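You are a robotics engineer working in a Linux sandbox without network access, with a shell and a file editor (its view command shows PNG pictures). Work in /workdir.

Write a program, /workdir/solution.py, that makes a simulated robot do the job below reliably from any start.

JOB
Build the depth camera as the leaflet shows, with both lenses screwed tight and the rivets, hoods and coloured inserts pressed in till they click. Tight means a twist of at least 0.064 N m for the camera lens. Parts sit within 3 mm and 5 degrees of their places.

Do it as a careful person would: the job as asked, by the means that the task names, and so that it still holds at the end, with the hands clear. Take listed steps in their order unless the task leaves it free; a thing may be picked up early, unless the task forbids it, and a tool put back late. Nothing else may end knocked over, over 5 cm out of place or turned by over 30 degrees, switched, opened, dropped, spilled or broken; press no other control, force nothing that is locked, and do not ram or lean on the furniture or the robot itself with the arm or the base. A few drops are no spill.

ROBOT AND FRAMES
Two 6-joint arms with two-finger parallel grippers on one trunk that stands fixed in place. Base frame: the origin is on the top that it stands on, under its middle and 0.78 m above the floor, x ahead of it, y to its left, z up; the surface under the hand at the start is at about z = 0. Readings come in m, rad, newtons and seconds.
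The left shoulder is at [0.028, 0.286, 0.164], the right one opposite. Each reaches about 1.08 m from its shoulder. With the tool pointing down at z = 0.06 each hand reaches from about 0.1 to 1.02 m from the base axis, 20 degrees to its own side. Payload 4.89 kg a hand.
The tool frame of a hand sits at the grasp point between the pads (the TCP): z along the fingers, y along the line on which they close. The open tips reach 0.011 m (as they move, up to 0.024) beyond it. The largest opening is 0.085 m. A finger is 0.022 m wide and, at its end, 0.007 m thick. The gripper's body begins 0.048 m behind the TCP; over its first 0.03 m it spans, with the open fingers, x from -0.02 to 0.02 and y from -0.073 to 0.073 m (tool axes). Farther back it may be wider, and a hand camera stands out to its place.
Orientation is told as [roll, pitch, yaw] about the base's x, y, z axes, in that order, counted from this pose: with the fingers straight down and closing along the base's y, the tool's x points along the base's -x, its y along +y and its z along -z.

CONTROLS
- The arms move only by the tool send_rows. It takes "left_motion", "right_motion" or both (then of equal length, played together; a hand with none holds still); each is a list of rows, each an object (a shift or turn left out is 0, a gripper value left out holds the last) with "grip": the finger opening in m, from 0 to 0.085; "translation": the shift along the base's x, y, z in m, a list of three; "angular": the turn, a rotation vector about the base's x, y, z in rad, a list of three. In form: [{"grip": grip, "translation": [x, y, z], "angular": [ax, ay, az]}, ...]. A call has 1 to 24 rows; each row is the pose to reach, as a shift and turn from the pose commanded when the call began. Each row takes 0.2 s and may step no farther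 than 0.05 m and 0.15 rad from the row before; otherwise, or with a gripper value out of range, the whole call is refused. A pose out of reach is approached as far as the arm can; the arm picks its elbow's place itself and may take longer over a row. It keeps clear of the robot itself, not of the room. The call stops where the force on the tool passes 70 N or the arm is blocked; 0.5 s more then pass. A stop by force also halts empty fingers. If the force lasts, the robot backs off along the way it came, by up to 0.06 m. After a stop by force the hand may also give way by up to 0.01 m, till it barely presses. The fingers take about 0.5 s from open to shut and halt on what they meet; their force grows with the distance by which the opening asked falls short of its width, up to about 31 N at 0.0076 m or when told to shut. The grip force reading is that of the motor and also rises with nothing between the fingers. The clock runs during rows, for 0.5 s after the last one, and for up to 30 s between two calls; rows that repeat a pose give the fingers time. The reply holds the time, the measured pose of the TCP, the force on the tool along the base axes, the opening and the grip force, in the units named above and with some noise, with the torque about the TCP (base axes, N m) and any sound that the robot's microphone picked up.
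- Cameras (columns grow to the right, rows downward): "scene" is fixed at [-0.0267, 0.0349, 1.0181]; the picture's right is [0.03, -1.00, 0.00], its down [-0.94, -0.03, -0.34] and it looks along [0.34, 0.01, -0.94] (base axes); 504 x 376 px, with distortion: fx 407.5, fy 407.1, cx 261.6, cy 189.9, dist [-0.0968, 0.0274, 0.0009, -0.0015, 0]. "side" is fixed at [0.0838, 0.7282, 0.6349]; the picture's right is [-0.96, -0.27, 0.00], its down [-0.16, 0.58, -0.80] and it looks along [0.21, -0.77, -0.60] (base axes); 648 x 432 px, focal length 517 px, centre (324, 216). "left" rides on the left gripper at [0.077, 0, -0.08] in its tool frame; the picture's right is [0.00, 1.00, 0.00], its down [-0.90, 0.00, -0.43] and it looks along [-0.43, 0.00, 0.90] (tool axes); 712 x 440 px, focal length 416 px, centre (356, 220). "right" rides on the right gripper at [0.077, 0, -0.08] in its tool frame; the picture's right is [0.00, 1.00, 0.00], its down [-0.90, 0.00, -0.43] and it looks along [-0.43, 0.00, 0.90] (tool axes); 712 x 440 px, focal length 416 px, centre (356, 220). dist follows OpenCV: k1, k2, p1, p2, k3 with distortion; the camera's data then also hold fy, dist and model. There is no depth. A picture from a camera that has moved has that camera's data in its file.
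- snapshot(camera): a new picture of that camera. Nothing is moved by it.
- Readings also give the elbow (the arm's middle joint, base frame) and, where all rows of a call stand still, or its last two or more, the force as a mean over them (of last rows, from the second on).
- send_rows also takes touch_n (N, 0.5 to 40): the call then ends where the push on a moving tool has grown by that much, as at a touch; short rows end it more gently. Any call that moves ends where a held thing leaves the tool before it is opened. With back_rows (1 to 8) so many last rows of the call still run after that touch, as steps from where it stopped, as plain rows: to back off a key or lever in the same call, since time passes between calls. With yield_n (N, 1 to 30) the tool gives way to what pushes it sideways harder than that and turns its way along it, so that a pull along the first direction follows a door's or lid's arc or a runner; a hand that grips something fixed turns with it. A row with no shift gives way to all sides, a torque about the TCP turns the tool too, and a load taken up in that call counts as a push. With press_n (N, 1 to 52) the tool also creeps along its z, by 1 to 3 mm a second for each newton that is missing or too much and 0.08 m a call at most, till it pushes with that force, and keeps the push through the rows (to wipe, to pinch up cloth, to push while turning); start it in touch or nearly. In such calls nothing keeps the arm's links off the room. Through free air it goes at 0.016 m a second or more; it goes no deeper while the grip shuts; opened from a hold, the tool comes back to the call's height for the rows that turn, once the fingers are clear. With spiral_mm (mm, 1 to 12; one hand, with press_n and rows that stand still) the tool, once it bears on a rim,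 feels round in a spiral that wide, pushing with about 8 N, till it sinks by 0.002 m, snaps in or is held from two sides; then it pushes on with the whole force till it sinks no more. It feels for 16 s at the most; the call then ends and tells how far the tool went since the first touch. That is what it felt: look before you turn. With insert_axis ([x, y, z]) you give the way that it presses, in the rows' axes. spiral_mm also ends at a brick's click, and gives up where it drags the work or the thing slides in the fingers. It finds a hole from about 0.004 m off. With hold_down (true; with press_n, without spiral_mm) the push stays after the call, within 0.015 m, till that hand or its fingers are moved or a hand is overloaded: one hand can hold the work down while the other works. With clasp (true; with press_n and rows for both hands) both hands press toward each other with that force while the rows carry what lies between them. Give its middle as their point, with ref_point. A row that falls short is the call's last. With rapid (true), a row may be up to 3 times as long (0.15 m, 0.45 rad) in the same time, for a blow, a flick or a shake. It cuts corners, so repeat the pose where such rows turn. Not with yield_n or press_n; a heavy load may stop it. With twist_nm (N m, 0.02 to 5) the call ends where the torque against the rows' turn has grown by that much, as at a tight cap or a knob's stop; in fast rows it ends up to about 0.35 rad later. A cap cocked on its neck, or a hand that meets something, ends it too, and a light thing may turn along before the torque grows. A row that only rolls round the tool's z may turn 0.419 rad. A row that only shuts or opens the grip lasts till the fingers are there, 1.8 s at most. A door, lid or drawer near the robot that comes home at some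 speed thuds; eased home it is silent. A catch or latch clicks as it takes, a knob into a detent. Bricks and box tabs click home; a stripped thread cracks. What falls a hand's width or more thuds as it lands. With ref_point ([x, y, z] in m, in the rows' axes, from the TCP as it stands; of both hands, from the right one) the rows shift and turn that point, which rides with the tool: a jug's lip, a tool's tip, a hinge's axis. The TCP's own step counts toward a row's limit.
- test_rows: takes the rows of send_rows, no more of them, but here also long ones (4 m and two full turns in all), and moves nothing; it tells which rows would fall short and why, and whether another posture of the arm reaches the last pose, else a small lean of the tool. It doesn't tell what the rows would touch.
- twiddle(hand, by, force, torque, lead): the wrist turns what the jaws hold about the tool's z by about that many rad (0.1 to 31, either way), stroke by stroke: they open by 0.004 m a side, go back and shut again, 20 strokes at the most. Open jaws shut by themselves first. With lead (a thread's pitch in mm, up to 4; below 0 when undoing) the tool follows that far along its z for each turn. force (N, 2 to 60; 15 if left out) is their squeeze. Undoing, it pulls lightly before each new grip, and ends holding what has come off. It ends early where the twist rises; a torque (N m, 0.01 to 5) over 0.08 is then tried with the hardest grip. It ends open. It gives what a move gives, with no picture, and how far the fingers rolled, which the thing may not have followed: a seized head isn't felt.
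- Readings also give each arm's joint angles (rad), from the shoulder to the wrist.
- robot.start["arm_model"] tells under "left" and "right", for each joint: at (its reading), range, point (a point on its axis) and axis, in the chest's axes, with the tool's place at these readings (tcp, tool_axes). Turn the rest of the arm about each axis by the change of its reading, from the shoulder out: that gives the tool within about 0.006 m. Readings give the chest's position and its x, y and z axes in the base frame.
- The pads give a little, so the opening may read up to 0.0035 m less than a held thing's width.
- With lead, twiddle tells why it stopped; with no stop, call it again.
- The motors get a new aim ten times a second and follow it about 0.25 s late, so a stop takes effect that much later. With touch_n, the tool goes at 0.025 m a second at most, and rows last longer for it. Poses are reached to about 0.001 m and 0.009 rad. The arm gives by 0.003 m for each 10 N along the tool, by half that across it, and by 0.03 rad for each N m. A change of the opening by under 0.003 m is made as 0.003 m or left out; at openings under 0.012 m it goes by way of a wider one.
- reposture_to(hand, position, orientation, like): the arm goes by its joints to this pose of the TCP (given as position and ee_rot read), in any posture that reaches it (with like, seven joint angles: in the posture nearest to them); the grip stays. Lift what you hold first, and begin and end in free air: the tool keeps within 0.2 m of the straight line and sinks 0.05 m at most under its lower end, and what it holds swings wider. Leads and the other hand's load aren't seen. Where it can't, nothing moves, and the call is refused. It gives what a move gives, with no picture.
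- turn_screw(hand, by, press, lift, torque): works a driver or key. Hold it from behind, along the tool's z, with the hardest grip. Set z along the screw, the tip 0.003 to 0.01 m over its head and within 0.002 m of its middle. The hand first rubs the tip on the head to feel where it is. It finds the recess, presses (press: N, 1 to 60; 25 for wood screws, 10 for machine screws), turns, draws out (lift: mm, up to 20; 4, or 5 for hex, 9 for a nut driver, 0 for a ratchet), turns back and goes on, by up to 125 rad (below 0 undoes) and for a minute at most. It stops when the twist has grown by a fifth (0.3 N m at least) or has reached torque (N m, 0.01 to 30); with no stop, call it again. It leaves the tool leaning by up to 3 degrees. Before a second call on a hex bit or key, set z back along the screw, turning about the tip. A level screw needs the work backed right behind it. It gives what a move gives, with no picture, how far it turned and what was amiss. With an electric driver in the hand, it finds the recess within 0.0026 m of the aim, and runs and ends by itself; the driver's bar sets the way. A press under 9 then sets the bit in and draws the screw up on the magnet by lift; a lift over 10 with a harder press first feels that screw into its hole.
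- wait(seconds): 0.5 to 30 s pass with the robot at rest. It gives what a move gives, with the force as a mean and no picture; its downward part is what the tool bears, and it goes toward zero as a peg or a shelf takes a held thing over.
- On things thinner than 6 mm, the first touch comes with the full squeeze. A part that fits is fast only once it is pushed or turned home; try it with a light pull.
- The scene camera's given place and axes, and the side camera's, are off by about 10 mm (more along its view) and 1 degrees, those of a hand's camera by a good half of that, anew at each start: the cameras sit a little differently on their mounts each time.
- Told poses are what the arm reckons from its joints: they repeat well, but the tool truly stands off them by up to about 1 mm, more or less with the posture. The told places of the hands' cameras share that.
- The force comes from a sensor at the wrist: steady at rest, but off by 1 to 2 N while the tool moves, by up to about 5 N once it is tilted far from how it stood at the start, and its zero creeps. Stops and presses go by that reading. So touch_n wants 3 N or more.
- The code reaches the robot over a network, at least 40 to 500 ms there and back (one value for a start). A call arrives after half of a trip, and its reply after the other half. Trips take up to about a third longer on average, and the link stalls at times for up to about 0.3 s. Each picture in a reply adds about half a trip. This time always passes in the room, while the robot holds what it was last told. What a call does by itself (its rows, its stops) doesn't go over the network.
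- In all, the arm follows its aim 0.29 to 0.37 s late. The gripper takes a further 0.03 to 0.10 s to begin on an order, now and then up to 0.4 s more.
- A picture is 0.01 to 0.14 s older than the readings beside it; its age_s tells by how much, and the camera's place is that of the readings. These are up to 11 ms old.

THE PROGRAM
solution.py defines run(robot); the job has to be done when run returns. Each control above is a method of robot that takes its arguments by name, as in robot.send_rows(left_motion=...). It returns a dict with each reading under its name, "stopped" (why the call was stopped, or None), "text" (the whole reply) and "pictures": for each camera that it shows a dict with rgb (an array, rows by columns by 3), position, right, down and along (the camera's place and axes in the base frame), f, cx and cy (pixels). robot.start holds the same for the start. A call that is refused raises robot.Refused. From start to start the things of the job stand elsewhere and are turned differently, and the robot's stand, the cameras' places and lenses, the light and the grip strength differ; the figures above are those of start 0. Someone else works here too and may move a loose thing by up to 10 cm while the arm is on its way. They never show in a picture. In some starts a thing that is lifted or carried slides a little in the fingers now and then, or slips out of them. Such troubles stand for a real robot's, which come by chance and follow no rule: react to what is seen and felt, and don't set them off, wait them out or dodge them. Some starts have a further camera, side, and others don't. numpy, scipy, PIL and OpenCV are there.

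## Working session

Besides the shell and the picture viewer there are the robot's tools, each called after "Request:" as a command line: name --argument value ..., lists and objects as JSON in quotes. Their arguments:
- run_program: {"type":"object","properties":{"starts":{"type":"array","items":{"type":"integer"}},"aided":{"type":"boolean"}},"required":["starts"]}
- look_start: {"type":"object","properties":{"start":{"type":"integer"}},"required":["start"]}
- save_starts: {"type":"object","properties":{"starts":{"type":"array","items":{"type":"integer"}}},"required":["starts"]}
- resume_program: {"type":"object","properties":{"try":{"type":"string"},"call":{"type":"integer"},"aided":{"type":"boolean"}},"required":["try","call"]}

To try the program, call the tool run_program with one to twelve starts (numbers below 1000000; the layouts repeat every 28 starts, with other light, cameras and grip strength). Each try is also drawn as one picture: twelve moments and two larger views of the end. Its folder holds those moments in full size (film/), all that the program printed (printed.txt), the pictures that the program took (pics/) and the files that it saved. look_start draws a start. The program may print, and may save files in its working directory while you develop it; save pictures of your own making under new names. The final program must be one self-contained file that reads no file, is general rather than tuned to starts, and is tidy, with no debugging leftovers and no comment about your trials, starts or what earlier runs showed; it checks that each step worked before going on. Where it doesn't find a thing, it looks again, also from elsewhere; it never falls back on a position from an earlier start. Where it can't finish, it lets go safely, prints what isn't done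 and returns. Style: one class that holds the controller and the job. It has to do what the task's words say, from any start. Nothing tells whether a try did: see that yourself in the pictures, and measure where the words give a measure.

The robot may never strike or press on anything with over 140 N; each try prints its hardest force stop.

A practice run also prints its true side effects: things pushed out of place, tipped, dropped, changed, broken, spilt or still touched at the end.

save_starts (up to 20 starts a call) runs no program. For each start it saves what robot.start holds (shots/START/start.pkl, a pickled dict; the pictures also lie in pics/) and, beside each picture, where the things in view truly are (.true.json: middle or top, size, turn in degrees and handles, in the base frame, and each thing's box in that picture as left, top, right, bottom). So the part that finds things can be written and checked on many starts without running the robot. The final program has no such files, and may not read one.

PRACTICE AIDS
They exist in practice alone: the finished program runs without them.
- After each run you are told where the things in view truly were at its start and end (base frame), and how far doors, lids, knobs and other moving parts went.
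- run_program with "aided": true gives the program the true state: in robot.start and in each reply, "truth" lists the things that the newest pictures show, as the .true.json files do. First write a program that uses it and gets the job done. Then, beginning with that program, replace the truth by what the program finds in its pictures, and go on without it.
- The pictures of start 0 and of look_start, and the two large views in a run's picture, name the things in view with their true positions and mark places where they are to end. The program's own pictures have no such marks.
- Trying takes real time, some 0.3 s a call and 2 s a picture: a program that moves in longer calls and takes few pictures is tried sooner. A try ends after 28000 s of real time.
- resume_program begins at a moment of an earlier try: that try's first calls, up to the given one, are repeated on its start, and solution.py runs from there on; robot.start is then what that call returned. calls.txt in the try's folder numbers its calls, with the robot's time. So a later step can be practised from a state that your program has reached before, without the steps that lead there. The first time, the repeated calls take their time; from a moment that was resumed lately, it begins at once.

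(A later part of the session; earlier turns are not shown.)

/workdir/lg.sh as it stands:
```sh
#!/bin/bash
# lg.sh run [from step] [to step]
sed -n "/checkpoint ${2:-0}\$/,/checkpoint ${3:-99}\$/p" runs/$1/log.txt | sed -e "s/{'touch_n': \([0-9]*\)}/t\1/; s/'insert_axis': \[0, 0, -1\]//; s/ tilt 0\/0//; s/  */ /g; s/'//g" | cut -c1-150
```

Request:
run_program --starts '[125,130,131,132,133,134,135,136]' --aided true

```text
start 125: the program ran to its end; ended at 1671 s after 1086 calls; force stops 0; side effects: none; picture: runs/048_start125/film.png
truly, at the start (base frame, m): camera back middle [0.269, -0.032, 0.027], turned -87.0 degrees; circuit board middle [0.382, 0.152, 0.018], turned -90.0 degrees; image sensor middle [0.229, 0.226, 0.015], turned -166.0 degrees; image sensor middle [0.33, 0.174, 0.015], turned 4.0 degrees; dot projector middle [0.297, 0.104, 0.015], turned 61.0 degrees; heat sink middle [0.178, 0.366, 0.014], turned 25.0 degrees; camera cover middle [0.382, -0.093, 0.023], turned -90.0 degrees; push rivet middle [0.126, -0.089, 0.008], turned 128.0 degrees; camera lens middle [0.233, -0.33, 0.014], turned -1.0 degrees; lens hood middle [0.365, 0.277, 0.023], turned 87.0 degrees; push rivet middle [0.188, -0.324, 0.008], turned 151.0 degrees; camera lens middle [0.192, 0.068, 0.021], turned 145.0 degrees; lens hood middle [0.403, -0.274, 0.023], turned 19.0 degrees; projector window middle [0.172, 0.224, 0.014], turned 175.0 degrees; status lens middle [0.293, -0.273, 0.012], turned -154.0 degrees; camera leaflet middle [0.525, 0.225, 0.133], turned -90.0 degrees
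truly, at the end (base frame, m): camera back middle [0.283, -0.045, 0.027], turned -90.0 degrees; circuit board middle [0.283, -0.045, 0.031], turned -90.0 degrees; image sensor middle [0.283, 0.006, 0.039], turned -90.0 degrees; image sensor middle [0.283, -0.097, 0.039], turned 90.0 degrees; dot projector middle [0.283, -0.029, 0.039], turned 147.0 degrees; heat sink middle [0.283, -0.061, 0.039], turned -90.0 degrees; camera cover middle [0.283, -0.044, 0.041], turned -90.0 degrees; push rivet middle [0.283, -0.131, 0.053], turned 66.0 degrees; camera lens middle [0.283, -0.096, 0.065], turned -176.0 degrees; lens hood middle [0.283, 0.008, 0.07], turned -2.0 degrees; push rivet middle [0.283, 0.041, 0.053], turned 144.0 degrees; camera lens middle [0.283, 0.008, 0.065], turned -118.0 degrees; lens hood middle [0.283, -0.096, 0.07], turned -70.0 degrees; projector window middle [0.283, -0.028, 0.057], turned 81.0 degrees; status lens middle [0.283, -0.06, 0.057], turned -138.0 degrees
Setback: the camera lens is not where it was
The depth camera is built.
cpu 128 MB 508

start 130: the program ran to its end; ended at 1011 s after 572 calls; force stops 0; side effects: camera rivet is still touched; picture: runs/048_start130/film.png
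truly, at the start (base frame, m): camera back middle [0.216, -0.11, 0.026], turned 172.0 degrees; circuit board middle [0.426, 0.102, 0.018], turned -91.0 degrees; image sensor middle [0.369, 0.215, 0.015], turned 115.0 degrees; image sensor middle [0.309, 0.287, 0.015], turned 28.0 degrees; dot projector middle [0.217, 0.047, 0.015], turned -91.0 degrees; heat sink middle [0.343, 0.143, 0.015], turned -126.0 degrees; camera cover middle [0.424, -0.143, 0.023], turned -91.0 degrees; push rivet middle [0.391, 0.082, 0.019], turned -8.0 degrees; camera lens middle [0.18, -0.199, 0.014], turned -89.0 degrees; lens hood middle [0.434, 0.264, 0.023], turned 153.0 degrees; push rivet middle [0.446, -0.36, 0.013], turned -96.0 degrees; camera lens middle [0.287, -0.372, 0.014], turned 0.0 degrees; lens hood middle [0.341, -0.272, 0.023], turned -62.0 degrees; projector window middle [0.227, 0.165, 0.014], turned 48.0 degrees; status lens middle [0.458, -0.309, 0.012], turned -81.0 degrees; camera leaflet middle [0.575, 0.175, 0.133], turned -90.0 degrees
truly, at the end (base frame, m): camera back middle [0.305, -0.023, 0.027], turned -91.0 degrees; circuit board middle [0.304, -0.023, 0.031], turned -91.0 degrees; image sensor middle [0.304, -0.075, 0.039], turned 180.0 degrees; image sensor middle [0.305, 0.029, 0.039], turned 90.0 degrees; dot projector middle [0.304, -0.006, 0.039], turned -11.0 degrees; heat sink middle [0.305, -0.039, 0.039], turned -90.0 degrees; camera cover middle [0.305, -0.022, 0.041], turned -91.0 degrees; push rivet middle [0.38, 0.002, 0.019], turned -7.0 degrees; camera lens middle [0.18, -0.199, 0.014], turned -89.0 degrees; lens hood middle [0.434, 0.264, 0.023], turned 153.0 degrees; push rivet middle [0.073, 0.214, 0.609], turned 115.0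 degrees; camera lens middle [0.287, -0.372, 0.014], turned 0.0 degrees; lens hood middle [0.341, -0.272, 0.023], turned -62.0 degrees; projector window middle [0.227, 0.165, 0.014], turned 48.0 degrees; status lens middle [0.459, -0.309, 0.012], turned -76.0 degrees
Setback: the camera back is not in the fingers
Setback: the circuit board is not in the fingers
Setback: the push rivet is not in the fingers
Setback: no clear way for the right hand
Setback: no clear way for the right hand
Setback: no clear way for the right hand
Setback: no clear way for the left hand
Setback: no clear way for the left hand
Setback: no clear way for the left hand
Setback: no clear way for the left hand
Setback: no clear way for the left hand
Not done: push rivet, push rivet, projector window, status lens, camera lens, camera lens, lens hood, lens hood
cpu 103 MB 501

start 131: the program ran to its end; ended at 986 s after 591 calls; force stops 0; side effects: none; picture: runs/048_start131/film.png
truly, at the start (base frame, m): camera back middle [0.282, 0.032, 0.027], turned -90.0 degrees; circuit board middle [0.432, 0.152, 0.018], turned -90.0 degrees; image sensor middle [0.217, 0.37, 0.013], turned 90.0 degrees; image sensor middle [0.226, 0.155, 0.015], turned 165.0 degrees; dot projector middle [0.372, 0.121, 0.015], turned -55.0 degrees; heat sink middle [0.216, -0.015, 0.015], turned -133.0 degrees; camera cover middle [0.432, -0.093, 0.023], turned -90.0 degrees; push rivet middle [0.457, -0.224, 0.019], turned 86.0 degrees; camera lens middle [0.307, -0.269, 0.021], turned -149.0 degrees; lens hood middle [0.28, 0.17, 0.023], turned -120.0 degrees; push rivet middle [0.342, -0.133, 0.019], turned -167.0 degrees; camera lens middle [0.18, -0.309, 0.014], turned 110.0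 degrees; lens hood middle [0.364, -0.31, 0.021], turned 3.0 degrees; projector window middle [0.223, 0.047, 0.014], turned 135.0 degrees; status lens middle [0.296, -0.184, 0.012], turned 156.0 degrees; letter a middle [0.64, -0.314, 0.072], turned -11.0 degrees
truly, at the end (base frame, m): camera back middle [0.293, 0.017, 0.027], turned -90.0 degrees; circuit board middle [0.293, 0.017, 0.031], turned -90.0 degrees; image sensor middle [0.294, -0.034, 0.039], turned -180.0 degrees; image sensor middle [0.294, 0.069, 0.039], turned 90.0 degrees; dot projector middle [0.294, 0.034, 0.039], turned 33.0 degrees; heat sink middle [0.321, 0.183, 0.015], turned 2.0 degrees; camera cover middle [0.432, -0.093, 0.023], turned -90.0 degrees; push rivet middle [0.457, -0.224, 0.019], turned 86.0 degrees; camera lens middle [0.307, -0.269, 0.021], turned -149.0 degrees; lens hood middle [0.348, 0.217, 0.023], turned -123.0 degrees; push rivet middle [0.343, -0.132, 0.019], turned -167.0 degrees; camera lens middle [0.3, 0.001, 0.044], turned 90.0 degrees; lens hood middle [0.364, -0.31, 0.021], turned 2.0 degrees; projector window middle [0.223, 0.047, 0.014], turned 135.0 degrees; status lens middle [0.297, -0.184, 0.012], turned 155.0 degrees
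Setback: the heat sink does not sit in its place
Setback: the heat sink is not in the fingers
Setback: the heat sink does not go in
Setback: the heat sink does not go in
Setback: the heat sink does not go in
Setback: the heat sink does not go in
Not done: heat sink, camera cover, push rivet, push rivet, projector window, status lens, camera lens, camera lens, lens hood, lens hood
cpu 123 MB 500

start 132: the program ran to its end; ended at 1646 s after 1159 calls; force stops 0; side effects: none; picture: runs/048_start132/film.png
truly, at the start (base frame, m): camera back middle [0.163, -0.023, 0.025], turned 174.0 degrees; circuit board middle [0.382, 0.052, 0.018], turned -90.0 degrees; image sensor middle [0.152, 0.172, 0.013], turned 34.0 degrees; image sensor middle [0.368, 0.254, 0.015], turned -69.0 degrees; dot projector middle [0.147, 0.047, 0.009], turned -91.0 degrees; heat sink middle [0.223, 0.193, 0.015], turned 148.0 degrees; camera cover middle [0.427, -0.289, 0.022], turned -86.0 degrees; push rivet middle [0.325, -0.24, 0.019], turned -152.0 degrees; camera lens middle [0.321, -0.292, 0.021], turned -37.0 degrees; lens hood middle [0.387, 0.207, 0.023], turned -90.0 degrees; push rivet middle [0.34, -0.151, 0.019], turned -94.0 degrees; camera lens middle [0.393, -0.075, 0.021], turned -108.0 degrees; lens hood middle [0.169, -0.35, 0.023], turned -109.0 degrees; projector window middle [0.301, 0.095, 0.014], turned 28.0 degrees; status lens middle [0.298, -0.167, 0.012], turned -90.0 degrees; camera leaflet middle [0.525, 0.125, 0.133], turned -90.0 degrees
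truly, at the end (base frame, m): camera back middle [0.213, -0.101, 0.027], turned -90.0 degrees; circuit board middle [0.214, -0.101, 0.031], turned -90.0 degrees; image sensor middle [0.214, -0.153, 0.039], turned 180.0 degrees; dot projector middle [0.213, -0.085, 0.039], turned -56.0 degrees; heat sink middle [0.214, -0.117, 0.039], turned 90.0 degrees; camera cover middle [0.213, -0.102, 0.041], turned -90.0 degrees; push rivet middle [0.213, -0.015, 0.053], turned -29.0 degrees; camera lens middle [0.214, -0.05, 0.065], turned -128.0 degrees; lens hood middle [0.213, -0.154, 0.07], turned 0.0 degrees; push rivet middle [0.213, -0.187, 0.053], turned -85.0 degrees; camera lens middle [0.213, -0.154, 0.065], turned 168.0 degrees; lens hood middle [0.214, -0.05, 0.07], turned -56.0 degrees; projector window middle [0.214, -0.086, 0.057], turned -63.0 degrees; status lens middle [0.213, -0.118, 0.057], turned -10.0 degrees
Setback: the image sensor is not in the fingers
The depth camera is built.
cpu 119 MB 494

start 133: the program ran to its end; ended at 1912 s after 1097 calls; force stops 0; side effects: none; picture: runs/048_start133/film.png
truly, at the start (base frame, m): camera back middle [0.205, 0.02, 0.025], turned 20.0 degrees; circuit board middle [0.432, 0.102, 0.018], turned -90.0 degrees; image sensor middle [0.279, 0.319, 0.013], turned 159.0 degrees; image sensor middle [0.222, 0.252, 0.015], turned 178.0 degrees; dot projector middle [0.264, 0.255, 0.015], turned 0.0 degrees; heat sink middle [0.373, 0.076, 0.015], turned 79.0 degrees; camera cover middle [0.374, -0.147, 0.023], turned 179.0 degrees; push rivet middle [0.408, -0.237, 0.019], turned -171.0 degrees; camera lens middle [0.329, 0.111, 0.021], turned 5.0 degrees; lens hood middle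 [0.369, 0.215, 0.023], turned 26.0 degrees; push rivet middle [0.438, -0.009, 0.019], turned 104.0 degrees; camera lens middle [0.41, -0.322, 0.021], turned 39.0 degrees; lens hood middle [0.481, -0.307, 0.021], turned -122.0 degrees; projector window middle [0.347, 0.287, 0.014], turned -173.0 degrees; status lens middle [0.392, -0.041, 0.012], turned -88.0 degrees; camera leaflet middle [0.575, 0.175, 0.133], turned -90.0 degrees
truly, at the end (base frame, m): camera back middle [0.253, 0.067, 0.027], turned -90.0 degrees; circuit board middle [0.253, 0.067, 0.031], turned -90.0 degrees; image sensor middle [0.253, 0.015, 0.039], turned -90.0 degrees; image sensor middle [0.253, 0.119, 0.039], turned 90.0 degrees; dot projector middle [0.253, 0.083, 0.039], turned -90.0 degrees; heat sink middle [0.253, 0.051, 0.039], turned -90.0 degrees; camera cover middle [0.253, 0.067, 0.041], turned -90.0 degrees; push rivet middle [0.253, -0.019, 0.053], turned 66.0 degrees; camera lens middle [0.252, 0.119, 0.065], turned -80.0 degrees; lens hood middle [0.252, 0.119, 0.07], turned -63.0 degrees; push rivet middle [0.252, 0.153, 0.053], turned -104.0 degrees; camera lens middle [0.253, 0.015, 0.065], turned -44.0 degrees; lens hood middle [0.253, 0.015, 0.07], turned -33.0 degrees; projector window middle [0.252, 0.083, 0.057], turned 94.0 degrees; status lens middle [0.253, 0.051, 0.057], turned 6.0 degrees
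Setback: the camera lens is not where it was
The depth camera is built.
cpu 109 MB 493

start 134: the program ran to its end; ended at 1755 s after 1200 calls; force stops 0; side effects: none; picture: runs/048_start134/film.png
truly, at the start (base frame, m): camera back middle [0.232, 0.082, 0.027], turned -90.0 degrees; circuit board middle [0.382, 0.202, 0.018], turned -90.0 degrees; image sensor middle [0.286, 0.387, 0.015], turned -53.0 degrees; image sensor middle [0.369, 0.334, 0.015], turned -166.0 degrees; dot projector middle [0.139, 0.146, 0.009], turned -92.0 degrees; heat sink middle [0.22, 0.352, 0.015], turned -148.0 degrees; camera cover middle [0.417, -0.055, 0.023], turned 83.0 degrees; push rivet middle [0.288, 0.129, 0.019], turned 80.0 degrees; camera lens middle [0.358, -0.225, 0.021], turned -60.0 degrees; lens hood middle [0.165, 0.368, 0.023], turned 164.0 degrees; push rivet middle [0.364, -0.007, 0.019], turned -10.0 degrees; camera lens middle [0.32, -0.08, 0.021], turned -3.0 degrees; lens hood middle [0.153, -0.125, 0.021], turned -47.0 degrees; projector window middle [0.302, 0.156, 0.014], turned -44.0 degrees; status lens middle [0.41, -0.231, 0.012], turned 140.0 degrees; letter m middle [0.511, 0.012, 0.03], turned -98.0 degrees
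truly, at the end (base frame, m): camera back middle [0.212, 0.186, 0.027], turned -90.0 degrees; circuit board middle [0.213, 0.187, 0.031], turned -90.0 degrees; image sensor middle [0.213, 0.239, 0.039], turned -90.0 degrees; dot projector middle [0.213, 0.203, 0.039], turned -170.0 degrees; camera cover middle [0.213, 0.187, 0.041], turned -90.0 degrees; push rivet middle [0.213, 0.272, 0.053], turned 55.0 degrees; camera lens middle [0.212, 0.135, 0.065], turned -148.0 degrees; lens hood middle [0.213, 0.239, 0.07], turned 103.0 degrees; push rivet middle [0.212, 0.1, 0.053], turned 173.0 degrees; camera lens middle [0.213, 0.239, 0.065], turned 91.0 degrees; lens hood middle [0.212, 0.135, 0.07], turned 44.0 degrees; projector window middle [0.213, 0.203, 0.057], turned 46.0 degrees; status lens middle [0.213, 0.171, 0.057], turned 19.0 degrees
Setback: the status lens is not in the fingers
Setback: the camera lens does not go in
Setback: the fingers do not get to the lens hood
Setback: the fingers do not get to the lens hood
The depth camera is built.
cpu 125 MB 484

start 135: the program ran to its end; ended at 1302 s after 828 calls; force stops 0; side effects: none; picture: runs/048_start135/film.png
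truly, at the start (base frame, m): camera back middle [0.294, -0.043, 0.027], turned 91.0 degrees; circuit board middle [0.382, 0.052, 0.018], turned -90.0 degrees; image sensor middle [0.301, 0.14, 0.015], turned 110.0 degrees; image sensor middle [0.212, -0.143, 0.015], turned 164.0 degrees; dot projector middle [0.172, -0.015, 0.015], turned 9.0 degrees; heat sink middle [0.158, 0.041, 0.014], turned 100.0 degrees; camera cover middle [0.382, -0.193, 0.023], turned -90.0 degrees; push rivet middle [0.377, -0.348, 0.019], turned 162.0 degrees; camera lens middle [0.153, -0.151, 0.015], turned 29.0 degrees; lens hood middle [0.202, 0.249, 0.023], turned 102.0 degrees; push rivet middle [0.267, -0.37, 0.019], turned 52.0 degrees; camera lens middle [0.333, -0.426, 0.014], turned 0.0 degrees; lens hood middle [0.277, -0.202, 0.023], turned 164.0 degrees; projector window middle [0.349, 0.276, 0.009], turned 3.0 degrees; status lens middle [0.317, -0.263, 0.012], turned -174.0 degrees; camera leaflet middle [0.525, 0.125, 0.133], turned -90.0 degrees
truly, at the end (base frame, m): camera back middle [0.282, -0.014, 0.027], turned -90.0 degrees; circuit board middle [0.282, -0.015, 0.031], turned -91.0 degrees; image sensor middle [0.282, -0.066, 0.039], turned 179.0 degrees; image sensor middle [0.283, 0.037, 0.039], turned -91.0 degrees; dot projector middle [0.283, 0.001, 0.039], turned -112.0 degrees; heat sink middle [0.282, -0.03, 0.039], turned -91.0 degrees; camera cover middle [0.282, -0.014, 0.041], turned -91.0 degrees; push rivet middle [0.282, -0.1, 0.053], turned -133.0 degrees; camera lens middle [0.153, -0.151, 0.015], turned 29.0 degrees; lens hood middle [0.202, 0.249, 0.023], turned 102.0 degrees; push rivet middle [0.283, 0.072, 0.053], turned 128.0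 degrees; camera lens middle [0.333, -0.426, 0.014], turned 0.0 degrees; lens hood middle [0.277, -0.202, 0.023], turned 164.0 degrees; projector window middle [0.305, 0.039, 0.062], turned 72.0 degrees; status lens middle [0.317, -0.263, 0.012], turned -174.0 degrees
Setback: the projector window does not sit in its place
Setback: the projector window does not sit in its place
Setback: the projector window is not where it was
Setback: the projector window is nowhere to be seen
Setback: no clear way for the right hand
Setback: no clear way for the right hand
Setback: no clear way for the right hand
Setback: no clear way for the right hand
Not done: projector window, status lens, camera lens, camera lens, lens hood, lens hood
cpu 352 MB 499

start 136: the program ran to its end; ended at 1663 s after 1071 calls; force stops 0; side effects: none; picture: runs/048_start136/film.png
truly, at the start (base frame, m): camera back middle [0.322, 0.163, 0.027], turned 95.0 degrees; circuit board middle [0.432, 0.202, 0.018], turned -90.0 degrees; image sensor middle [0.219, 0.113, 0.015], turned -19.0 degrees; image sensor middle [0.221, 0.05, 0.015], turned -70.0 degrees; dot projector middle [0.202, 0.348, 0.009], turned -58.0 degrees; heat sink middle [0.215, -0.009, 0.015], turned -9.0 degrees; camera cover middle [0.432, -0.043, 0.023], turned -90.0 degrees; push rivet middle [0.322, -0.073, 0.019], turned -147.0 degrees; camera lens middle [0.304, -0.225, 0.021], turned 146.0 degrees; lens hood middle [0.205, 0.168, 0.022], turned 94.0 degrees; push rivet middle [0.337, -0.031, 0.019], turned -73.0 degrees; camera lens middle [0.221, -0.06, 0.021], turned 170.0 degrees; lens hood middle [0.464, -0.182, 0.023], turned 107.0 degrees; projector window middle [0.268, 0.372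, 0.014], turned 150.0 degrees; status lens middle [0.347, -0.102, 0.012], turned -155.0 degrees; camera leaflet middle [0.575, 0.275, 0.133], turned -90.0 degrees
truly, at the end (base frame, m): camera back middle [0.324, 0.127, 0.027], turned -90.0 degrees; circuit board middle [0.324, 0.127, 0.031], turned -91.0 degrees; image sensor middle [0.324, 0.075, 0.039], turned 89.0 degrees; image sensor middle [0.325, 0.179, 0.039], turned -1.0 degrees; dot projector middle [0.324, 0.143, 0.039], turned 32.0 degrees; heat sink middle [0.324, 0.111, 0.039], turned 90.0 degrees; camera cover middle [0.324, 0.126, 0.041], turned -91.0 degrees; push rivet middle [0.325, 0.213, 0.053], turned -178.0 degrees; camera lens middle [0.324, 0.074, 0.065], turned -121.0 degrees; lens hood middle [0.324, 0.074, 0.07], turned -176.0 degrees; push rivet middle [0.323, 0.041, 0.053], turned 177.0 degrees; camera lens middle [0.325, 0.178, 0.065], turned -93.0 degrees; lens hood middle [0.325, 0.178, 0.07], turned -163.0 degrees; projector window middle [0.324, 0.142, 0.057], turned 60.0 degrees; status lens middle [0.324, 0.11, 0.057], turned -169.0 degrees
Setback: the push rivet is not in the fingers
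The depth camera is built.
cpu 115 MB 463
```

```bash
cd /workdir; ./lg.sh 048_start130 7 | head -60; echo ------; ./lg.sh 048_start131 5 | head -70
```

```text
476 826 == checkpoint 7
485 844 inspect l push rivet flat share 0.78 moved [ 0.1 0. -0.1] err[-0.1 0.5 -0.4] tilt 180/180
485 844 take hand over l cost 1.2 lean 0.55 open 5/19
490 856 closed 0.0 for 4.8
490 856 !! SETBACK 7 the push rivet is not in the fingers
493 860 look for push rivet
510 891 found [379.9 2. 30.3] z[0.0, -0.0, -1.0] yaw-0.0 err[-0.1 -0. -0.8] tilt 180/180 lost []
518 906 inspect r push rivet flat share 0.71 moved [-0.4 0.2 0.3] err[ 0.1 -0.2 -0.1] tilt 180/180
518 906 take hand over r cost -0.5 lean 0.55 open 5/19
524 918 hand over
546 960 !! SETBACK 7 no clear way for the right hand
548 962 vetoed r 1 [271.4 113. 145.2] row 1 (row 1: the arm would meet the robots body; short by 0.033 m and 0.0 rad; no clear posture reaches the 
549 965 !! SETBACK 7 no clear way for the right hand
551 967 vetoed r 1 [271.5 113. 175.4] row 1 (row 1: the arm would meet the robots body; short by 0.025 m and 0.0 rad; no clear posture reaches the 
552 970 !! SETBACK 7 no clear way for the right hand
554 973 vetoed r 1 [271.7 112.8 204.9] row 1 (row 1: the arm would meet the robots body; short by 0.02 m and 0.0 rad; no clear posture reaches the l
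557 979 vetoed r 1 [271.6 112.9 235.3] row 1 (row 1: the arm would meet the robots body; short by 0.014 m and 0.0 rad; no clear posture reaches the 
560 984 vetoed r 1 [271.3 112.7 265.4] row 1 (row 1: the arm would meet the robots body; short by 0.01 m and 0.0 rad; no clear posture reaches the l
561 986 cmd r {} [297.1 70.4 291.4] F [-0.8 4.9 -0.7] Mz -0.26 out of reach 
563 990 vetoed r 1 [271.8 113. 285. ] row 1 (row 1: the arm would meet the robots body; short by 0.008 m and 0.0 rad; no clear posture reaches the 
564 991 cmd r {} [297.1 70.4 291.4] F [-1.2 5. -0.6] Mz -0.21 out of reach 
566 994 vetoed r 1 [271.7 113. 285. ] row 1 (row 1: the arm would meet the robots body; short by 0.008 m and 0.0 rad; no clear posture reaches the 
567 996 cmd r {} [297.1 70.4 291.3] F [-0.6 5. -0.8] Mz -0.3 out of reach 
------
302 462 == checkpoint 5
310 475 inspect l heat sink TILTED share 0.56 moved [ 0.1 -4.2 4.6] err[ -37.4 -298.5 -1.6] tilt 36/0
310 475 take move l cost 4.2 lean 0.34 open 28/42
315 485 closed 30.4 for 28.0
319 497 cmd l t4 [254. 243.1 40.8] F [0. 0.6 1.5] Mz 0.05 14 ; 
321 500 set down heat sink [252.4 242.9 6. ] z[0.0, 0.0, 1.0] yaw-161.1
331 511 inspect l heat sink flat share 0.47 moved [-2.7 -3.4 -1. ] err[ 33.7 254.4 -1.5]
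331 511 take seat l cost -1.1 lean 0.00 open 28/42
336 521 closed 29.9 for 28.0
346 535 host board 3 shares [0.67, 0.7] moved [-0.3 0.2 -0.1] err[ 0.1 -0.2 0.2]
346 535 hold [0. 0. 7.5] dip 0.0 after err[78.2 14.5 55.7]
356 551 release at [-0.1 0.2 -3. ] F [-0.4 0.3 0.8]
368 564 host board 3 shares [0.62, 0.57] moved [ 0.1 0.1 -0.3] err[ 0.2 -0.2 -0.1]
368 564 confirm share 0.30 [ 0.6 -1.5 2.3] err[77.3 14.8 23.4]
368 564 !! SETBACK 5 the heat sink does not sit in its place
383 585 inspect r heat sink TILTED share 0.55 moved [2. 0.8 5.8] err[77.8 14.9 31.5] tilt 18/0
383 585 take move r cost 2.8 lean 0.32 open 28/42
388 597 closed 25.2 for 28.0
389 599 !! SETBACK 5 the heat sink is not in the fingers
392 603 look for heat sink
411 635 found [216.1 -15.7 6.4] z[0.0, -0.0, 1.0] yaw47.6 err[ 0.1 -0.7 -0.1] lost [camera lens, lens hood]
421 658 inspect r heat sink flat share 0.74 moved [ 0.1 -0.1 -0.6] err[ 0.2 -0.8 -0.7]
421 658 take seat r cost 1.2 lean 0.00 open 28/42
436 682 host board 3 shares [0.65, 0.66] moved [-0.3 0.1 0.2] err[-0.1 -0.1 0.1]
436 682 hold [-0. 0. 0.5] dip 0.0 after err[-0.3 0.2 -0. ]
446 697 cmd r t4 [292.5 -0.3 86. ] F [ 0.8 -0.2 2.7] Mz 0.0 3 ; 
448 700 cmd r t8 [291.6 0.1 85.5] F [ 0.8 -0.5 2.7] Mz -0.01 4 ; 
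450 704 cmd r t11 [291.9 0.4 85.5] F [ 0.1 -0.7 2.7] Mz 0.01 5 ; 
452 722 cmd r {press_n: 9, spiral_mm: 4, } [290.9 0.6 85.6] F [ 1.3 -0.4 8.9] Mz -0.01 
454 725 cmd r t4 [291. 1.1 85.8] F [0.2 0. 2.8] Mz 0.0 3 ; 
456 728 cmd r t8 [290.8 1.7 85.7] F [ 0.7 -0.1 2.8] Mz 0.01 4 ; 
458 731 cmd r t11 [291. 1.9 85.6] F [0.9 0.3 2.9] Mz 0.02 5 ; 
460 734 !! SETBACK 5 the heat sink does not go in
469 741 host board 3 shares [0.61, 0.67] moved [-0.8 1.9 0.1] err[ 0.1 -0.3 0.2]
469 741 hold [0. 0. 0.7] dip 0.0 after err[-0.5 -0.2 -6. ] tilt 0/1
480 758 cmd r t4 [291.5 1.2 85.8] F [1.3 1.7 3.5] Mz 0.02 3 ; 
482 761 cmd r t8 [291.4 1.2 85.8] F [-0.2 1.6 3.1] Mz -0.01 4 ; 
484 764 cmd r t11 [291.3 1.2 85.8] F [-0.3 0.4 3.2] Mz 0.0 5 ; 
486 783 cmd r {press_n: 9, spiral_mm: 5, } [288.3 -4.3 85.5] F [3.8 0.9 7.3] Mz -0.03 
488 785 cmd r t4 [288. -3.9 85.6] F [2.2 0.8 2. ] Mz -0.02 3 ; 
490 788 cmd r t8 [287.9 -3.9 85.6] F [0.6 0.7 0.8] Mz -0.01 4 ; 
492 792 cmd r t11 [288.4 -3.2 85.6] F [0.5 0.3 1.3] Mz 0.0 5 ; 
494 794 !! SETBACK 5 the heat sink does not go in
500 809 set down heat sink [312.4 182.9 6. ] z[0.0, 0.0, 1.0] yaw2.4
512 829 inspect l heat sink flat share 0.82 moved [ 1.1 -0.4 0.1] err[ 0.6 -0.5 -0.4]
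512 829 take seat l cost 1.0 lean 0.00 open 28/42
527 852 host board 3 shares [0.56, 0.62] moved [ 0.7 -0.6 -0.7] err[ 0.8 0.1 -0.4]
527 852 hold [0. 0. 0.5] dip 0.0 after err[ 0.4 -0.6 -0.9]
536 869 cmd l t4 [292.7 2.3 86.8] F [-1. 0.6 4.2] Mz 0.01 3 ; 
538 872 cmd l t8 [293.5 1.7 86.8] F [-0.5 0.2 4.4] Mz 0.02 4 ; 
540 875 cmd l t11 [293.7 1.4 86.8] F [-0.3 -0.3 3.8] Mz 0.01 5 ; 
542 893 cmd l {press_n: 9, spiral_mm: 4, } [293.1 1.5 86.6] F [ 0.2 -0.6 7.1] Mz -0.01 
544 896 cmd l t4 [293.4 1.3 86.8] F [-0.7 0.7 4.3] Mz 0.0 3 ; 
546 899 cmd l t8 [293.4 1.3 86.8] F [-0.6 0.5 4.5] Mz 0.0 4 ; 
548 902 cmd l t11 [293.2 1.3 86.8] F [-1.1 0.4 3.8] Mz 0.01 5 ; 
550 905 !! SETBACK 5 the heat sink does not go in
559 912 host board 3 shares [0.55, 0.58] moved [ 0.7 -0.3 0.4] err[ 0.5 -0.2 -0.1]
559 912 hold [ 0. 0. -0.5] dip 0.0 after err[ 0.3 -1.1 -3.6] tilt 0/1
569 930 cmd l t4 [293.7 1.4 86.5] F [-1.5 1.2 4.3] Mz -0.01 3 ; 
571 933 cmd l t8 [294.5 0.9 86.5] F [-1.1 1. 4.3] Mz 0.0 4 ; 
573 937 cmd l t11 [294.8 0.5 86.5] F [-1.3 0.9 4.1] Mz 0.0 5 ; 
575 955 cmd l {press_n: 9, spiral_mm: 5, } [299.6 -2.2 86.3] F [-0.7 3.5 8.8] Mz 0.01 
577 958 cmd l t4 [299.7 -2.6 86.5] F [0.3 2. 4.6] Mz 0.01 2 ; 
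579 961 cmd l t8 [300. -2.7 86.4] F [-1.8 1.9 4.9] Mz 0.02 4 ; 
581 964 cmd l t11 [300.1 -3.1 86.4] F [-1.7 1.6 4.9] Mz 0.02 5 ; 
583 967 !! SETBACK 5 the heat sink does not go in
587 978 cmd l t4 [321.3 182.8 34.8] F [-0.8 0.5 2.3] Mz 0.0 18 ; 
589 981 set down heat sink [322.4 182.9 6. ] z[0.0, 0.0, 1.0] yaw-178.0
```

```bash
cd /workdir; ./lg.sh 048_start135 9 | head -70; echo -----; ./lg.sh 048_start134 11 | head -90
```

```text
545 798 == checkpoint 9
556 812 inspect l projector window flat share 0.58 moved [-1.7 -0.2 -0.1] err[ 0.1 0. -0.2] tilt 92/92
556 812 take move l cost -0.7 lean 0.03 open 18/32
565 832 cmd l t4 [319.4 167.2 35.8] F [ 0. -0.1 0.5] Mz 0.01 16 ; 
567 835 set down projector window [329.6 166.8 15.3] z[-0.999, 0.02, -0.035] yaw2.5
577 843 inspect l projector window flat share 0.59 moved [-0.4 -1.6 0. ] err[-0.4 0.4 0.1] tilt 92/92
577 843 take hand over l cost 0.5 lean 0.04 open 18/32
583 854 hand over
612 898 host cover 3 shares [0.69, 0.88] moved [-0.2 -0.1 -0.2] err[ 0.3 -0.4 -0.6]
612 898 hold [-0. 0. 0.5] dip 0.0 after err[ 0.4 -1. -2.7]
618 907 cmd r t4 [282.8 1.2 86.4] F [0. 0.5 1.1] Mz 0.02 7 ; 
618 907 release at [-0.3 0.2 1.6] F [0. 0.5 1.1]
630 917 host cover 3 shares [0.76, 0.88] moved [ 0.2 -0. 0. ] err[ 0.5 -0.5 -0.6]
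630 917 confirm share 0.18 [ 1.6 -1.1 3.8] err[ 0.8 13.5 -4.9] tilt 0/92
630 917 !! SETBACK 9 the projector window does not sit in its place
643 932 inspect r projector window flat share 0.57 moved [ 0.1 -11.5 1.4] err[-0.2 0.5 0.2] tilt 92/92
643 932 take hand over r cost 1.5 lean 0.04 open 18/32
649 943 hand over
677 984 host cover 3 shares [0.77, 0.87] moved [-0.7 -0.1 0.6] err[-0.2 -0.6 0.1]
677 984 hold [0. 0. 0.] dip 0.0 after err[-0.6 1. -2.1] tilt 0/1
683 994 cmd l t4 [282.2 1.3 86. ] F [-0.8 0.4 0.8] Mz 0.01 8 ; 
683 994 release at [0.2 0.2 1.4] F [-0.8 0.4 0.8]
695 1004 host cover 3 shares [0.67, 0.81] moved [ 0.1 0. -0.1] err[-0. -0.6 -0. ]
695 1004 confirm share 0.11 [0.1 0.7 5.7] err[-22.8 -37.6 -4.4] tilt 0/92
695 1004 !! SETBACK 9 the projector window does not sit in its place
710 1025 inspect r projector window TILTED share 0.13 moved [0. 0. 0.] err[-22.1 -37.7 1.4] tilt 0/92
710 1025 !! SETBACK 9 the projector window is not where it was
713 1030 look for projector window
816 1260 !! SETBACK 9 the projector window is nowhere to be seen
818 1291 vetoed r 1 [199.6 396.5 343.3] row 1 (row 1: joint 3 at its end (1 is at the shoulder); short by 0.011 m and 0.0 rad; no clear posture reache
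819 1293 look for projector window
819 1293 !! SETBACK 9 no clear way for the right hand
821 1296 vetoed r 1 [200.2 396.5 372.4] row 1 (row 1: joint 3 at its end (1 is at the shoulder); short by 0.046 m and 0.0 rad; no clear posture reache
822 1297 cmd r {} [195.5 397.5 327.7] F [ 0. 0.3 -1.1] Mz 0.04 out of reach 
822 1297 look for projector window
822 1297 !! SETBACK 9 no clear way for the right hand
824 1299 vetoed r 1 [200.1 395.1 377.4] row 1 (row 1: joint 3 at its end (1 is at the shoulder); short by 0.046 m and 0.0 rad; no clear posture reache
825 1300 cmd r {} [195.2 396.5 331.7] F [-0.6 1.5 -0.3] Mz 0.06 out of reach 
827 1301 vetoed r 1 [199.7 394. 381.4] row 1 (row 1: joint 3 at its end (1 is at the shoulder); short by 0.046 m and 0.0 rad; no clear posture reache
828 1302 cmd r {} [195.2 395.1 336. ] F [-0.4 0.3 -1. ] Mz 0.04 out of reach 
-----
773 1068 == checkpoint 11
783 1078 inspect r camera lens flat share 0.67 moved [ 0.5 -0.3 -0.6] err[ 0.2 -0.2 -0.1]
783 1078 take seat r cost -0.4 lean 0.00 open 28/42
798 1097 host cover 3 shares [0.76, 0.92] moved [ 0.2 -0.1 0.5] err[-0.3 0.3 0.2]
798 1097 hold [0. 0. 0.] dip 0.0 after err[-0.3 -0.4 -0. ]
809 1113 cmd r t4 [212.8 237.8 95.5] F [-0.8 0.2 -0.1] Mz 0.0 8 ; 
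809 1113 release at [ 0.2 -0.3 3.4] F [-0.8 0.2 -0.1]
821 1124 host cover 3 shares [0.73, 0.93] moved [-0.3 -0.3 -0.7] err[-0.6 0. -0.5]
821 1124 confirm share 0.59 [-0.1 0.2 3.8] err[-0.4 0.1 -3.5]
828 1138 cmd r {press_n: 5, twist_nm: 0.055} [212.5 238.1 94.8] F [-0.7 -1. 4.6] Mz 0.01 
836 1157 cmd r {press_n: 5, twist_nm: 0.055} [212.7 238.5 92.3] F [-1.8 1.9 4.5] Mz 0.0 
842 1174 cmd r {press_n: 5, twist_nm: 0.055} [212.6 238.3 94.4] F [-0.8 -1.5 4.5] Mz 0.01 
850 1194 cmd r {press_n: 5, twist_nm: 0.055} [212.6 238.4 92.6] F [ 1.2 -1.1 6.8] Mz 0.0 
855 1210 cmd r {press_n: 5, twist_nm: 0.055} [212.2 238.2 93.6] F [ 1.1 -0.3 5.2] Mz 0.0 
861 1227 cmd r {press_n: 5, twist_nm: 0.055} [212.5 237.8 92.8] F [-1.1 -0.6 4.5] Mz 0.01 
866 1242 cmd r {press_n: 5, twist_nm: 0.055} [212.6 238.2 92.6] F [-1. -2.3 4.6] Mz 0.0 
871 1256 cmd r {press_n: 5, twist_nm: 0.055} [212.6 238.1 92.1] F [-1.5 -1.7 4.5] Mz 0.03 
876 1266 cmd r {press_n: 5, twist_nm: 0.055} [212.3 238.1 92.6] F [-1. 0.5 -0.3] Mz -0.06 3 the torque grew by the amount asked; 
886 1279 untwisted Mz u-0.003
888 1282 cmd r {press_n: 5} [213.1 238.1 91.9] F [-1.8 -2.7 6.5] Mz 0.08 
889 1283 cmd r {press_n: 5} [213.1 238.1 91.9] F [-0.9 -1.3 4.6] Mz 0.08 
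890 1284 cmd r {press_n: 5} [213.1 238.1 91.9] F [-1.6 -1.9 4.2] Mz 0.07 
891 1285 cmd r {press_n: 5} [213.1 238.2 91.9] F [-1.1 -2.3 4.2] Mz 0.1 
892 1286 cmd r {press_n: 5} [213.1 238.2 91.9] F [-1.4 -2. 4.5] Mz 0.09 
893 1287 cmd r {press_n: 5} [213.1 238.3 91.9] F [-0.8 -2.1 4.4] Mz 0.12 
896 1292 screwed
896 1292 == checkpoint 12
906 1302 inspect r camera lens flat share 0.63 moved [ 0.5 0. -0.4] err[0.1 0. 0.2]
906 1302 take seat r cost -1.1 lean 0.00 open 28/42
921 1322 host cover 3 shares [0.76, 0.86] moved [ 0.3 0.3 -0.1] err[-0.3 -0.6 -0.6]
921 1322 hold [0. 0. 4.2] dip 0.0 after err[-0.4 -0.6 4.1]
929 1333 cmd r t4 [212.6 133.9 103.8] F [-0.5 -1.2 -1.1] Mz 0.0 5 ; 
930 1334 cmd r t8 [212.4 133.9 103.7] F [-0.4 -1.1 0.7] Mz 0.0 5 ; 
931 1336 cmd r t11 [212.5 133.9 103.7] F [-0.8 -1.3 1.5] Mz 0.0 5 ; 
932 1342 cmd r {press_n: 9, spiral_mm: 4, } [213.3 133.2 104. ] F [-0.4 -1.4 -0.2] Mz -0.01 3 it sank and bears again, or is held from two sides; 
933 1344 cmd r t4 [213.2 133.6 103.9] F [-0.4 -0.4 -0.1] Mz -0.01 3 ; 
934 1345 cmd r t8 [212.8 133.6 103.9] F [-1.1 0.3 0.3] Mz -0.02 5 ; 
935 1347 cmd r t11 [212.8 133.6 103.9] F [-0.8 0.2 0.5] Mz -0.01 5 ; 
936 1349 !! SETBACK 12 the camera lens does not go in
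945 1355 host cover 3 shares [0.74, 0.9] moved [-0.5 -0.9 0.5] err[ 0.2 -0.5 -0.1]
945 1355 hold [-0. 0. 4.] dip 0.0 after err[ 0.1 -0.2 0.3]
951 1364 cmd r t4 [212. 132.8 103.8] F [-0.6 -0.4 0. ] Mz 0.01 9 ; 
951 1364 release at [ 0.4 -0.1 3.1] F [-0.6 -0.4 0. ]
963 1375 host cover 3 shares [0.78, 0.92] moved [-0.1 0.5 -0. ] err[ 0.1 0.1 -0.1]
963 1375 confirm share 0.61 [-0.2 -0. 3.7] err[-0.2 0.1 -3.1]
970 1395 cmd r {press_n: 5, twist_nm: 0.055} [211.6 133.6 95.5] F [-3.3 -5.9 5.8] Mz 0.03 
977 1413 cmd r {press_n: 5, twist_nm: 0.055} [211.8 133.3 95.4] F [-1.6 -2.3 5.6] Mz 0.01 
982 1427 cmd r {press_n: 5, twist_nm: 0.055} [211.4 133.7 94.8] F [-0.3 -4.6 5.9] Mz 0.02 
987 1444 cmd r {press_n: 5, twist_nm: 0.055} [211.9 133.9 94.3] F [-1.8 -1.7 4.9] Mz 0.01 
993 1459 cmd r {press_n: 5, twist_nm: 0.055} [211.8 134.3 94.1] F [-1.3 -1.6 5.3] Mz 0.01 
999 1475 cmd r {press_n: 5, twist_nm: 0.055} [211.9 134.4 93.9] F [-1.3 -2.4 6.5] Mz 0.03 
1007 1493 cmd r {press_n: 5, twist_nm: 0.055} [211.8 133.8 94.4] F [-0.8 -1.5 2.4] Mz 0.03 
1013 1512 cmd r {press_n: 5, twist_nm: 0.055} [212.1 133.9 92.5] F [-1.8 -1.7 4.7] Mz 0.02 
1022 1527 cmd r {press_n: 5, twist_nm: 0.055} [211.7 134.4 93.1] F [-0.4 -0.1 0.1] Mz -0.07 3 the torque grew by the amount asked; 
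1030 1537 untwisted Mz u0.000
1032 1540 cmd r {press_n: 5} [211.8 133.7 92.8] F [-2. -2.9 7.8] Mz 0.07 
1033 1541 cmd r {press_n: 5} [211.8 133.8 92.8] F [-1.7 -1.6 5.3] Mz 0.09 
1034 1542 cmd r {press_n: 5} [211.8 133.8 92.8] F [-1.2 -1.4 5.4] Mz 0.09 
1035 1543 cmd r {press_n: 5} [211.8 133.8 92.8] F [-1.2 -1.5 5. ] Mz 0.11 
1036 1544 cmd r {press_n: 5} [211.8 133.9 92.8] F [-1.1 -1.8 4.7] Mz 0.13 
1039 1549 screwed
1039 1549 == checkpoint 13
1049 1559 inspect r lens hood flat share 0.78 moved [0.8 0.6 0.1] err[-0.2 -0.4 0.7]
1049 1559 take seat r cost 6.5 lean 0.40 open 36/50
1053 1565 cmd r t6 [171.4 363.7 58.2] F [-2.5 -0.5 -0.2] Mz -0.12 out of reach 
1053 1565 !! SETBACK 13 the fingers do not get to the lens hood
1066 1578 inspect r lens hood flat share 0.77 moved [-0. 0.3 -0.2] err[-0.2 -0.1 0.5]
1066 1578 take seat r cost 7.8 lean 0.40 open 36/50
1070 1584 cmd r t6 [172.2 369.5 58. ] F [-1.5 0. 0.2] Mz 0.02 out of reach 
1070 1584 !! SETBACK 13 the fingers do not get to the lens hood
1083 1596 inspect r lens hood flat share 0.80 moved [-0.1 -0.1 -0.1] err[-0.2 -0.2 0.4]
1083 1596 take seat r cost 11.4 lean 0.40 open 36/50
1098 1615 host cover 3 shares [0.7, 0.87] moved [ 0.1 -0.2 -0.4] err[-0.8 -0.1 -0.5]
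1098 1615 hold [0.1 0. 0.2] dip 0.0 after err[ 0.2 -0.2 -0.2]
1103 1625 cmd r t4 [212.7 234.2 98.3] F [-1.7 0.7 0.2] Mz -0.11 22 ; 
1103 1625 release at [0. 0.2 1.3] F [-1.7 0.7 0.2]
1115 1635 host cover 3 shares [0.82, 0.94] moved [ 0.1 0. -0.2] err[-0.8 -0.1 -0.7]
1115 1635 confirm share 0.83 [0. 0.1 1.4] err[-0.3 -0.1 -0.7]
1120 1644 cmd r t3 [213. 238. 112.1] F [-0.5 -0.6 0.5] Mz 0.02 8 ; 
1121 1646 cmd r {press_n: 18} [213.3 239. 111.6] F [-1.2 -2.7 18.3] Mz 0.02 
1122 1649 cmd r {press_n: 34} [213.3 238.8 109.8] F [-3.5 -6.1 35.2] Mz 0.01 snap
1123 1651 cmd r {} [212.8 237.7 131.2] F [-0.6 -0.7 -0.4] Mz -0.02 4 the held thing left the tool; 
1123 1651 == checkpoint 14
1133 1662 inspect r lens hood TILTED share 0.90 moved [-0.2 0. -0.6] err[-0.2 -0.4 0.1] tilt 14/14
1133 1662 take move r cost -0.1 lean 0.25 open 36/50
1142 1679 cmd r t4 [221. -38.3 40. ] F [-0.5 -0.6 -0.2] Mz 0.01 16 ; 
1144 1682 set down lens hood [221.2 -38.6 6. ] z[0.0, -0.0, 1.0] yaw0.0
1154 1690 inspect r lens hood flat share 0.81 moved [-0.1 0.3 0.2] err[ 0.1 -0.3 0.2]
1154 1690 take seat r cost -0.2 lean 0.00 open 36/50
1169 1709 host cover 3 shares [0.79, 0.86] moved [0.1 0.4 0.2] err[-0.7 -0.7 -0.6]
```

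```bash
cd /workdir; sed -n 540,552p runs/048_start130/calls.txt | cut -c1-220; cat src/b_arm.py
```

```text
540 948.1 s send_rows
541 949.8 s send_rows
542 951.5 s send_rows
543 954.3 s send_rows
544 955.8 s send_rows
545 957.3 s send_rows
546 959.7 s send_rows
547 962.4 s send_rows
548 962.8 s test_rows
549 964.8 s send_rows
550 967.4 s send_rows
551 967.9 s test_rows
552 969.8 s send_rows

# ---------------------------------------------------------------- the arms

SHOULDER = np.array([0.06, -0.42, 0.164])       # of the right arm; the left one is its mirror image
UPPER_ARM, FOREARM, WRIST_SIDE, WRIST_OUT, WRIST_TO_TCP = 0.425, 0.392, 0.134, 0.1, 0.242
JOINT_LOW = np.array([-2.9, -1.6, 0.2, -1.05, 0.3, -2.98])
JOINT_HIGH = np.array([2.9, 1.9, 2.74, 4.65, 2.84, 2.98])
PARKED = np.array([0.8, -0.4, 1.0, 0.6, np.pi / 2, 0.1])
MIRROR = {"right": np.array([1.0, 1, 1]), "left": np.array([1.0, -1, 1])}
CAMERA_MOUNT = frame((0.077, 0, -0.08), np.array([0.0, 1, 0]), np.array([-0.43, 0, 0.9028]))
POINTING_DOWN = pose(turn=(0, np.pi, 0))
PAD_HALF_WIDTH = 0.011
GIVE = np.array([0.15, 0.15, 0.3]) * MM         # for each newton on a tool that points down
TRUNK = joined([solids([disc(104, 0, 45), box(190, 64, 45, 118, -18)], pose()),
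                solids([disc(44, 0, 900)], pose((0.022, 0, 0.1), (0, -0.2, 0)))])


def tool_down(place, yaw=0.0, lean=0.0):
    """The tool at a place, pointing down; lean turns it about the line on which the fingers close."""
    return pose(place, yaw * UP) @ pose(turn=(0, lean, 0)) @ POINTING_DOWN


def tip_reach(opening):
    """How far the fingertips reach beyond the TCP."""
    return np.sqrt(0.0572 ** 2 - (opening / 2 - 0.0055) ** 2) - 0.0327


def joints_for(hand, tools):
    """Joint angles for tool poses, with the elbow up; NaN where there are none within the limits."""
    tools = np.reshape(tools, (-1, 4, 4))
    x, z, place = (tools[:, :3, k] * MIRROR[hand] for k in (0, 2, 3))
    wrist = place - WRIST_TO_TCP * z - SHOULDER
    with np.errstate(invalid="ignore"):
        swing = np.arctan2(wrist[:, 1], wrist[:, 0]) - np.arcsin(WRIST_SIDE / np.hypot(wrist[:, 0], wrist[:, 1]))
        ahead = np.column_stack([np.cos(swing), np.sin(swing), 0 * swing])
        side = np.cross(UP, ahead)
        out = unit(np.cross(z, side))
        wrist = wrist - WRIST_OUT * out
        far, high = (wrist * ahead).sum(1), wrist[:, 2]
        elbow = np.arccos((far ** 2 + high ** 2 - UPPER_ARM ** 2 - FOREARM ** 2) / (2 * UPPER_ARM * FOREARM))
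        lift = np.arctan2(far, high) - np.arctan2(FOREARM * np.sin(elbow), UPPER_ARM + FOREARM * np.cos(elbow))
        joints = np.column_stack([swing, lift, elbow, lift + elbow + np.arctan2(out[:, 2], (out * ahead).sum(1)),
                                  np.arccos((z * side).sum(1)),
                                  np.arctan2((x * np.cross(out, z)).sum(1), -(x * out).sum(1))])
        joints[~((joints > JOINT_LOW) & (joints < JOINT_HIGH)).all(1)] = np.nan
    return joints


def arm_links(hand, joints):
    """The tool poses at these joint angles, and the links as (start, end, radius, number of balls)."""
    swing, lift, elbow, nod, sway, roll = np.reshape(joints, (-1, 6)).T[..., None]
    ahead = np.hstack([np.cos(swing), np.sin(swing), 0 * swing])
    side = np.cross(UP, ahead)
    out = np.cos(lift + elbow - nod) * ahead - np.sin(lift + elbow - nod) * UP
    z = np.sin(sway) * np.cross(side, out) + np.cos(sway) * side
    x = np.sin(roll) * np.cross(out, z) - np.cos(roll) * out
    shoulder = SHOULDER + 0 * side
    bend = shoulder + UPPER_ARM * (np.sin(lift) * ahead + np.cos(lift) * UP)
    wrist = bend + FOREARM * (np.sin(lift + elbow) * ahead + np.cos(lift + elbow) * UP)
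    palm = wrist + WRIST_SIDE * side + WRIST_OUT * out
    links = [(shoulder - 0.15 * UP, shoulder + 0.02 * UP, 0.066, 5),
             (shoulder + 0.05 * side, shoulder + 0.158 * side, 0.06, 4),
             (shoulder + 0.138 * side, bend + 0.138 * side, 0.052, 12),
             (bend + 0.027 * side, bend + 0.147 * side, 0.056, 4),
             (bend + 0.007 * side, wrist + 0.007 * side, 0.04, 13),
             (wrist - 0.013 * side, wrist + 0.127 * side, 0.042, 5),
             (wrist + WRIST_SIDE * side, palm, 0.042, 4),
             (palm - 0.02 * z, palm + 0.11 * z, 0.042, 5)]
    flip = MIRROR[hand]
    tools = np.tile(np.eye(4), (len(z), 1, 1))
    tools[:, :3] = np.stack([x * flip, np.cross(z * flip, x * flip), z * flip, (palm + WRIST_TO_TCP * z) * flip], 2)
    return tools, [(start * flip, end * flip, radius, count) for start, end, radius, count in links]


def gripper_balls(opening):
    """Balls (x, y, z, radius) in the tool's axes that fill out the gripper and its camera."""
    tip, half = tip_reach(opening) / MM, opening / 2 / MM
    finger = [(x, half + y, tip, 0) for x in (-11, -4, 4, 11) for y in (0, 7)]
    finger += [(x, half + 6, tip - back, 6) for x in (-5.5, 5.5) for back in (9, 20, 32)]
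    finger += [(0, half + 14, tip - 53, 17), (0, 49 + half / 4, -63, 18), (0, 45 + half / 4, -82, 18), (0, 22, -74, 27)]
    body = [(0, 0, -112, 40), (80, 0, -98, 25), (52, 0, -116, 12), (-42, 0, -102, 27)]
    return np.array(finger + [(x, -y, z, r) for x, y, z, r in finger] + body) * MM


def gripper_solids(tool, opening):
    tip, half = tip_reach(opening) / MM, opening / 2 / MM
    pieces = [box(40, 84, -103, -48), disc(76, -260, -103), box(34, 36, -115, -82, 80), box(20, 40, -121, -83, -47)]
    for side in (-1, 1):
        pieces += [box(22, 7, tip - 38, tip, 0, side * (half + 3.5)),
                   box(16, 6, tip - 40, tip - 6, 0, side * (half + 10)),
                   box(34, 30, -60, tip - 40, 0, side * (half + 17)),
                   box(32, 36, -92, -40, 0, side * (49 + half / 4))]
    return solids(pieces, tool)


def arm_solids(hand, joints, opening):
    tools, links = arm_links(hand, joints)
    rods = [solids([disc(2 * radius / MM, -20, np.linalg.norm(end - start) / MM + 20)],
                   frame(start[0], np.ones(3), (end - start)[0])) for start, end, radius, _ in links[:-1]]
    return joined([*rods, gripper_solids(tools[0], opening)])


def arm_balls(hand, joints, gripper):
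    """The centres, radii and link numbers of balls that fill out the arm and its gripper."""
    tools, links = arm_links(hand, joints)
    centres = [start[:, None] + np.linspace(0, 1, count)[:, None] * (end - start)[:, None]
               for start, end, _, count in links]
    centres.append(gripper[:, :3] @ tools[:, :3, :3].transpose(0, 2, 1) + tools[:, None, :3, 3])
    counts = [link[3] for link in links]
    radii = np.concatenate([np.repeat([link[2] for link in links], counts), gripper[:, 3]])
    return np.concatenate(centres, 1), radii, np.repeat(np.arange(9), counts + [len(gripper)])


def ball_gaps(centres, radii, other_centres, other_radii):
    """The narrowest gap between two sets of balls, for each posture."""
    squares = ((centres ** 2).sum(-1)[..., None] + (other_centres ** 2).sum(-1)[..., None, :]
               - 2 * centres @ np.swapaxes(other_centres, -1, -2))
    return (np.sqrt(np.maximum(squares, 0)) - radii[:, None] - other_radii).min((-1, -2))


def straight(start, end, step=0.04, turn_step=0.12):
    """Poses on the straight way from start to end."""
    count = int(max(np.linalg.norm(end[:3, 3] - start[:3, 3]) / step,
                    np.linalg.norm(turn_between(start, end)) / turn_step)) + 1
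    return [blend(start, end, (k + 1) / count) for k in range(count)]


def sweep(hand, start, end, step=0.04, turn_step=0.12):
    """Tool poses on the way from one posture to another along which all joints turn evenly."""
    shares = np.linspace(0, 1, 41)
    tools = arm_links(hand, start + shares[:, None] * (end - start))[0]
    turns = (Rotation.from_matrix(tools[1:, :3, :3]) * Rotation.from_matrix(tools[:-1, :3, :3]).inv()).magnitude()
    effort = np.maximum(np.linalg.norm(np.diff(tools[:, :3, 3], axis=0), axis=1) / step, turns / turn_step)
    effort = np.concatenate([[0], np.cumsum(np.maximum(effort, np.abs(end - start).max() / 40 / 0.16) + 1e-9)])
    shares = np.interp(np.linspace(0, effort[-1], int(effort[-1]) + 2)[1:], effort, shares)
    return list(arm_links(hand, start + shares[:, None] * (end - start))[0])


def aiming(tool, point, distance):
    """The tool shifted so that its camera looks at a point from this distance."""
    camera = tool @ CAMERA_MOUNT
    return shifted(tool, point - distance * camera[:3, 2] - camera[:3, 3])
```

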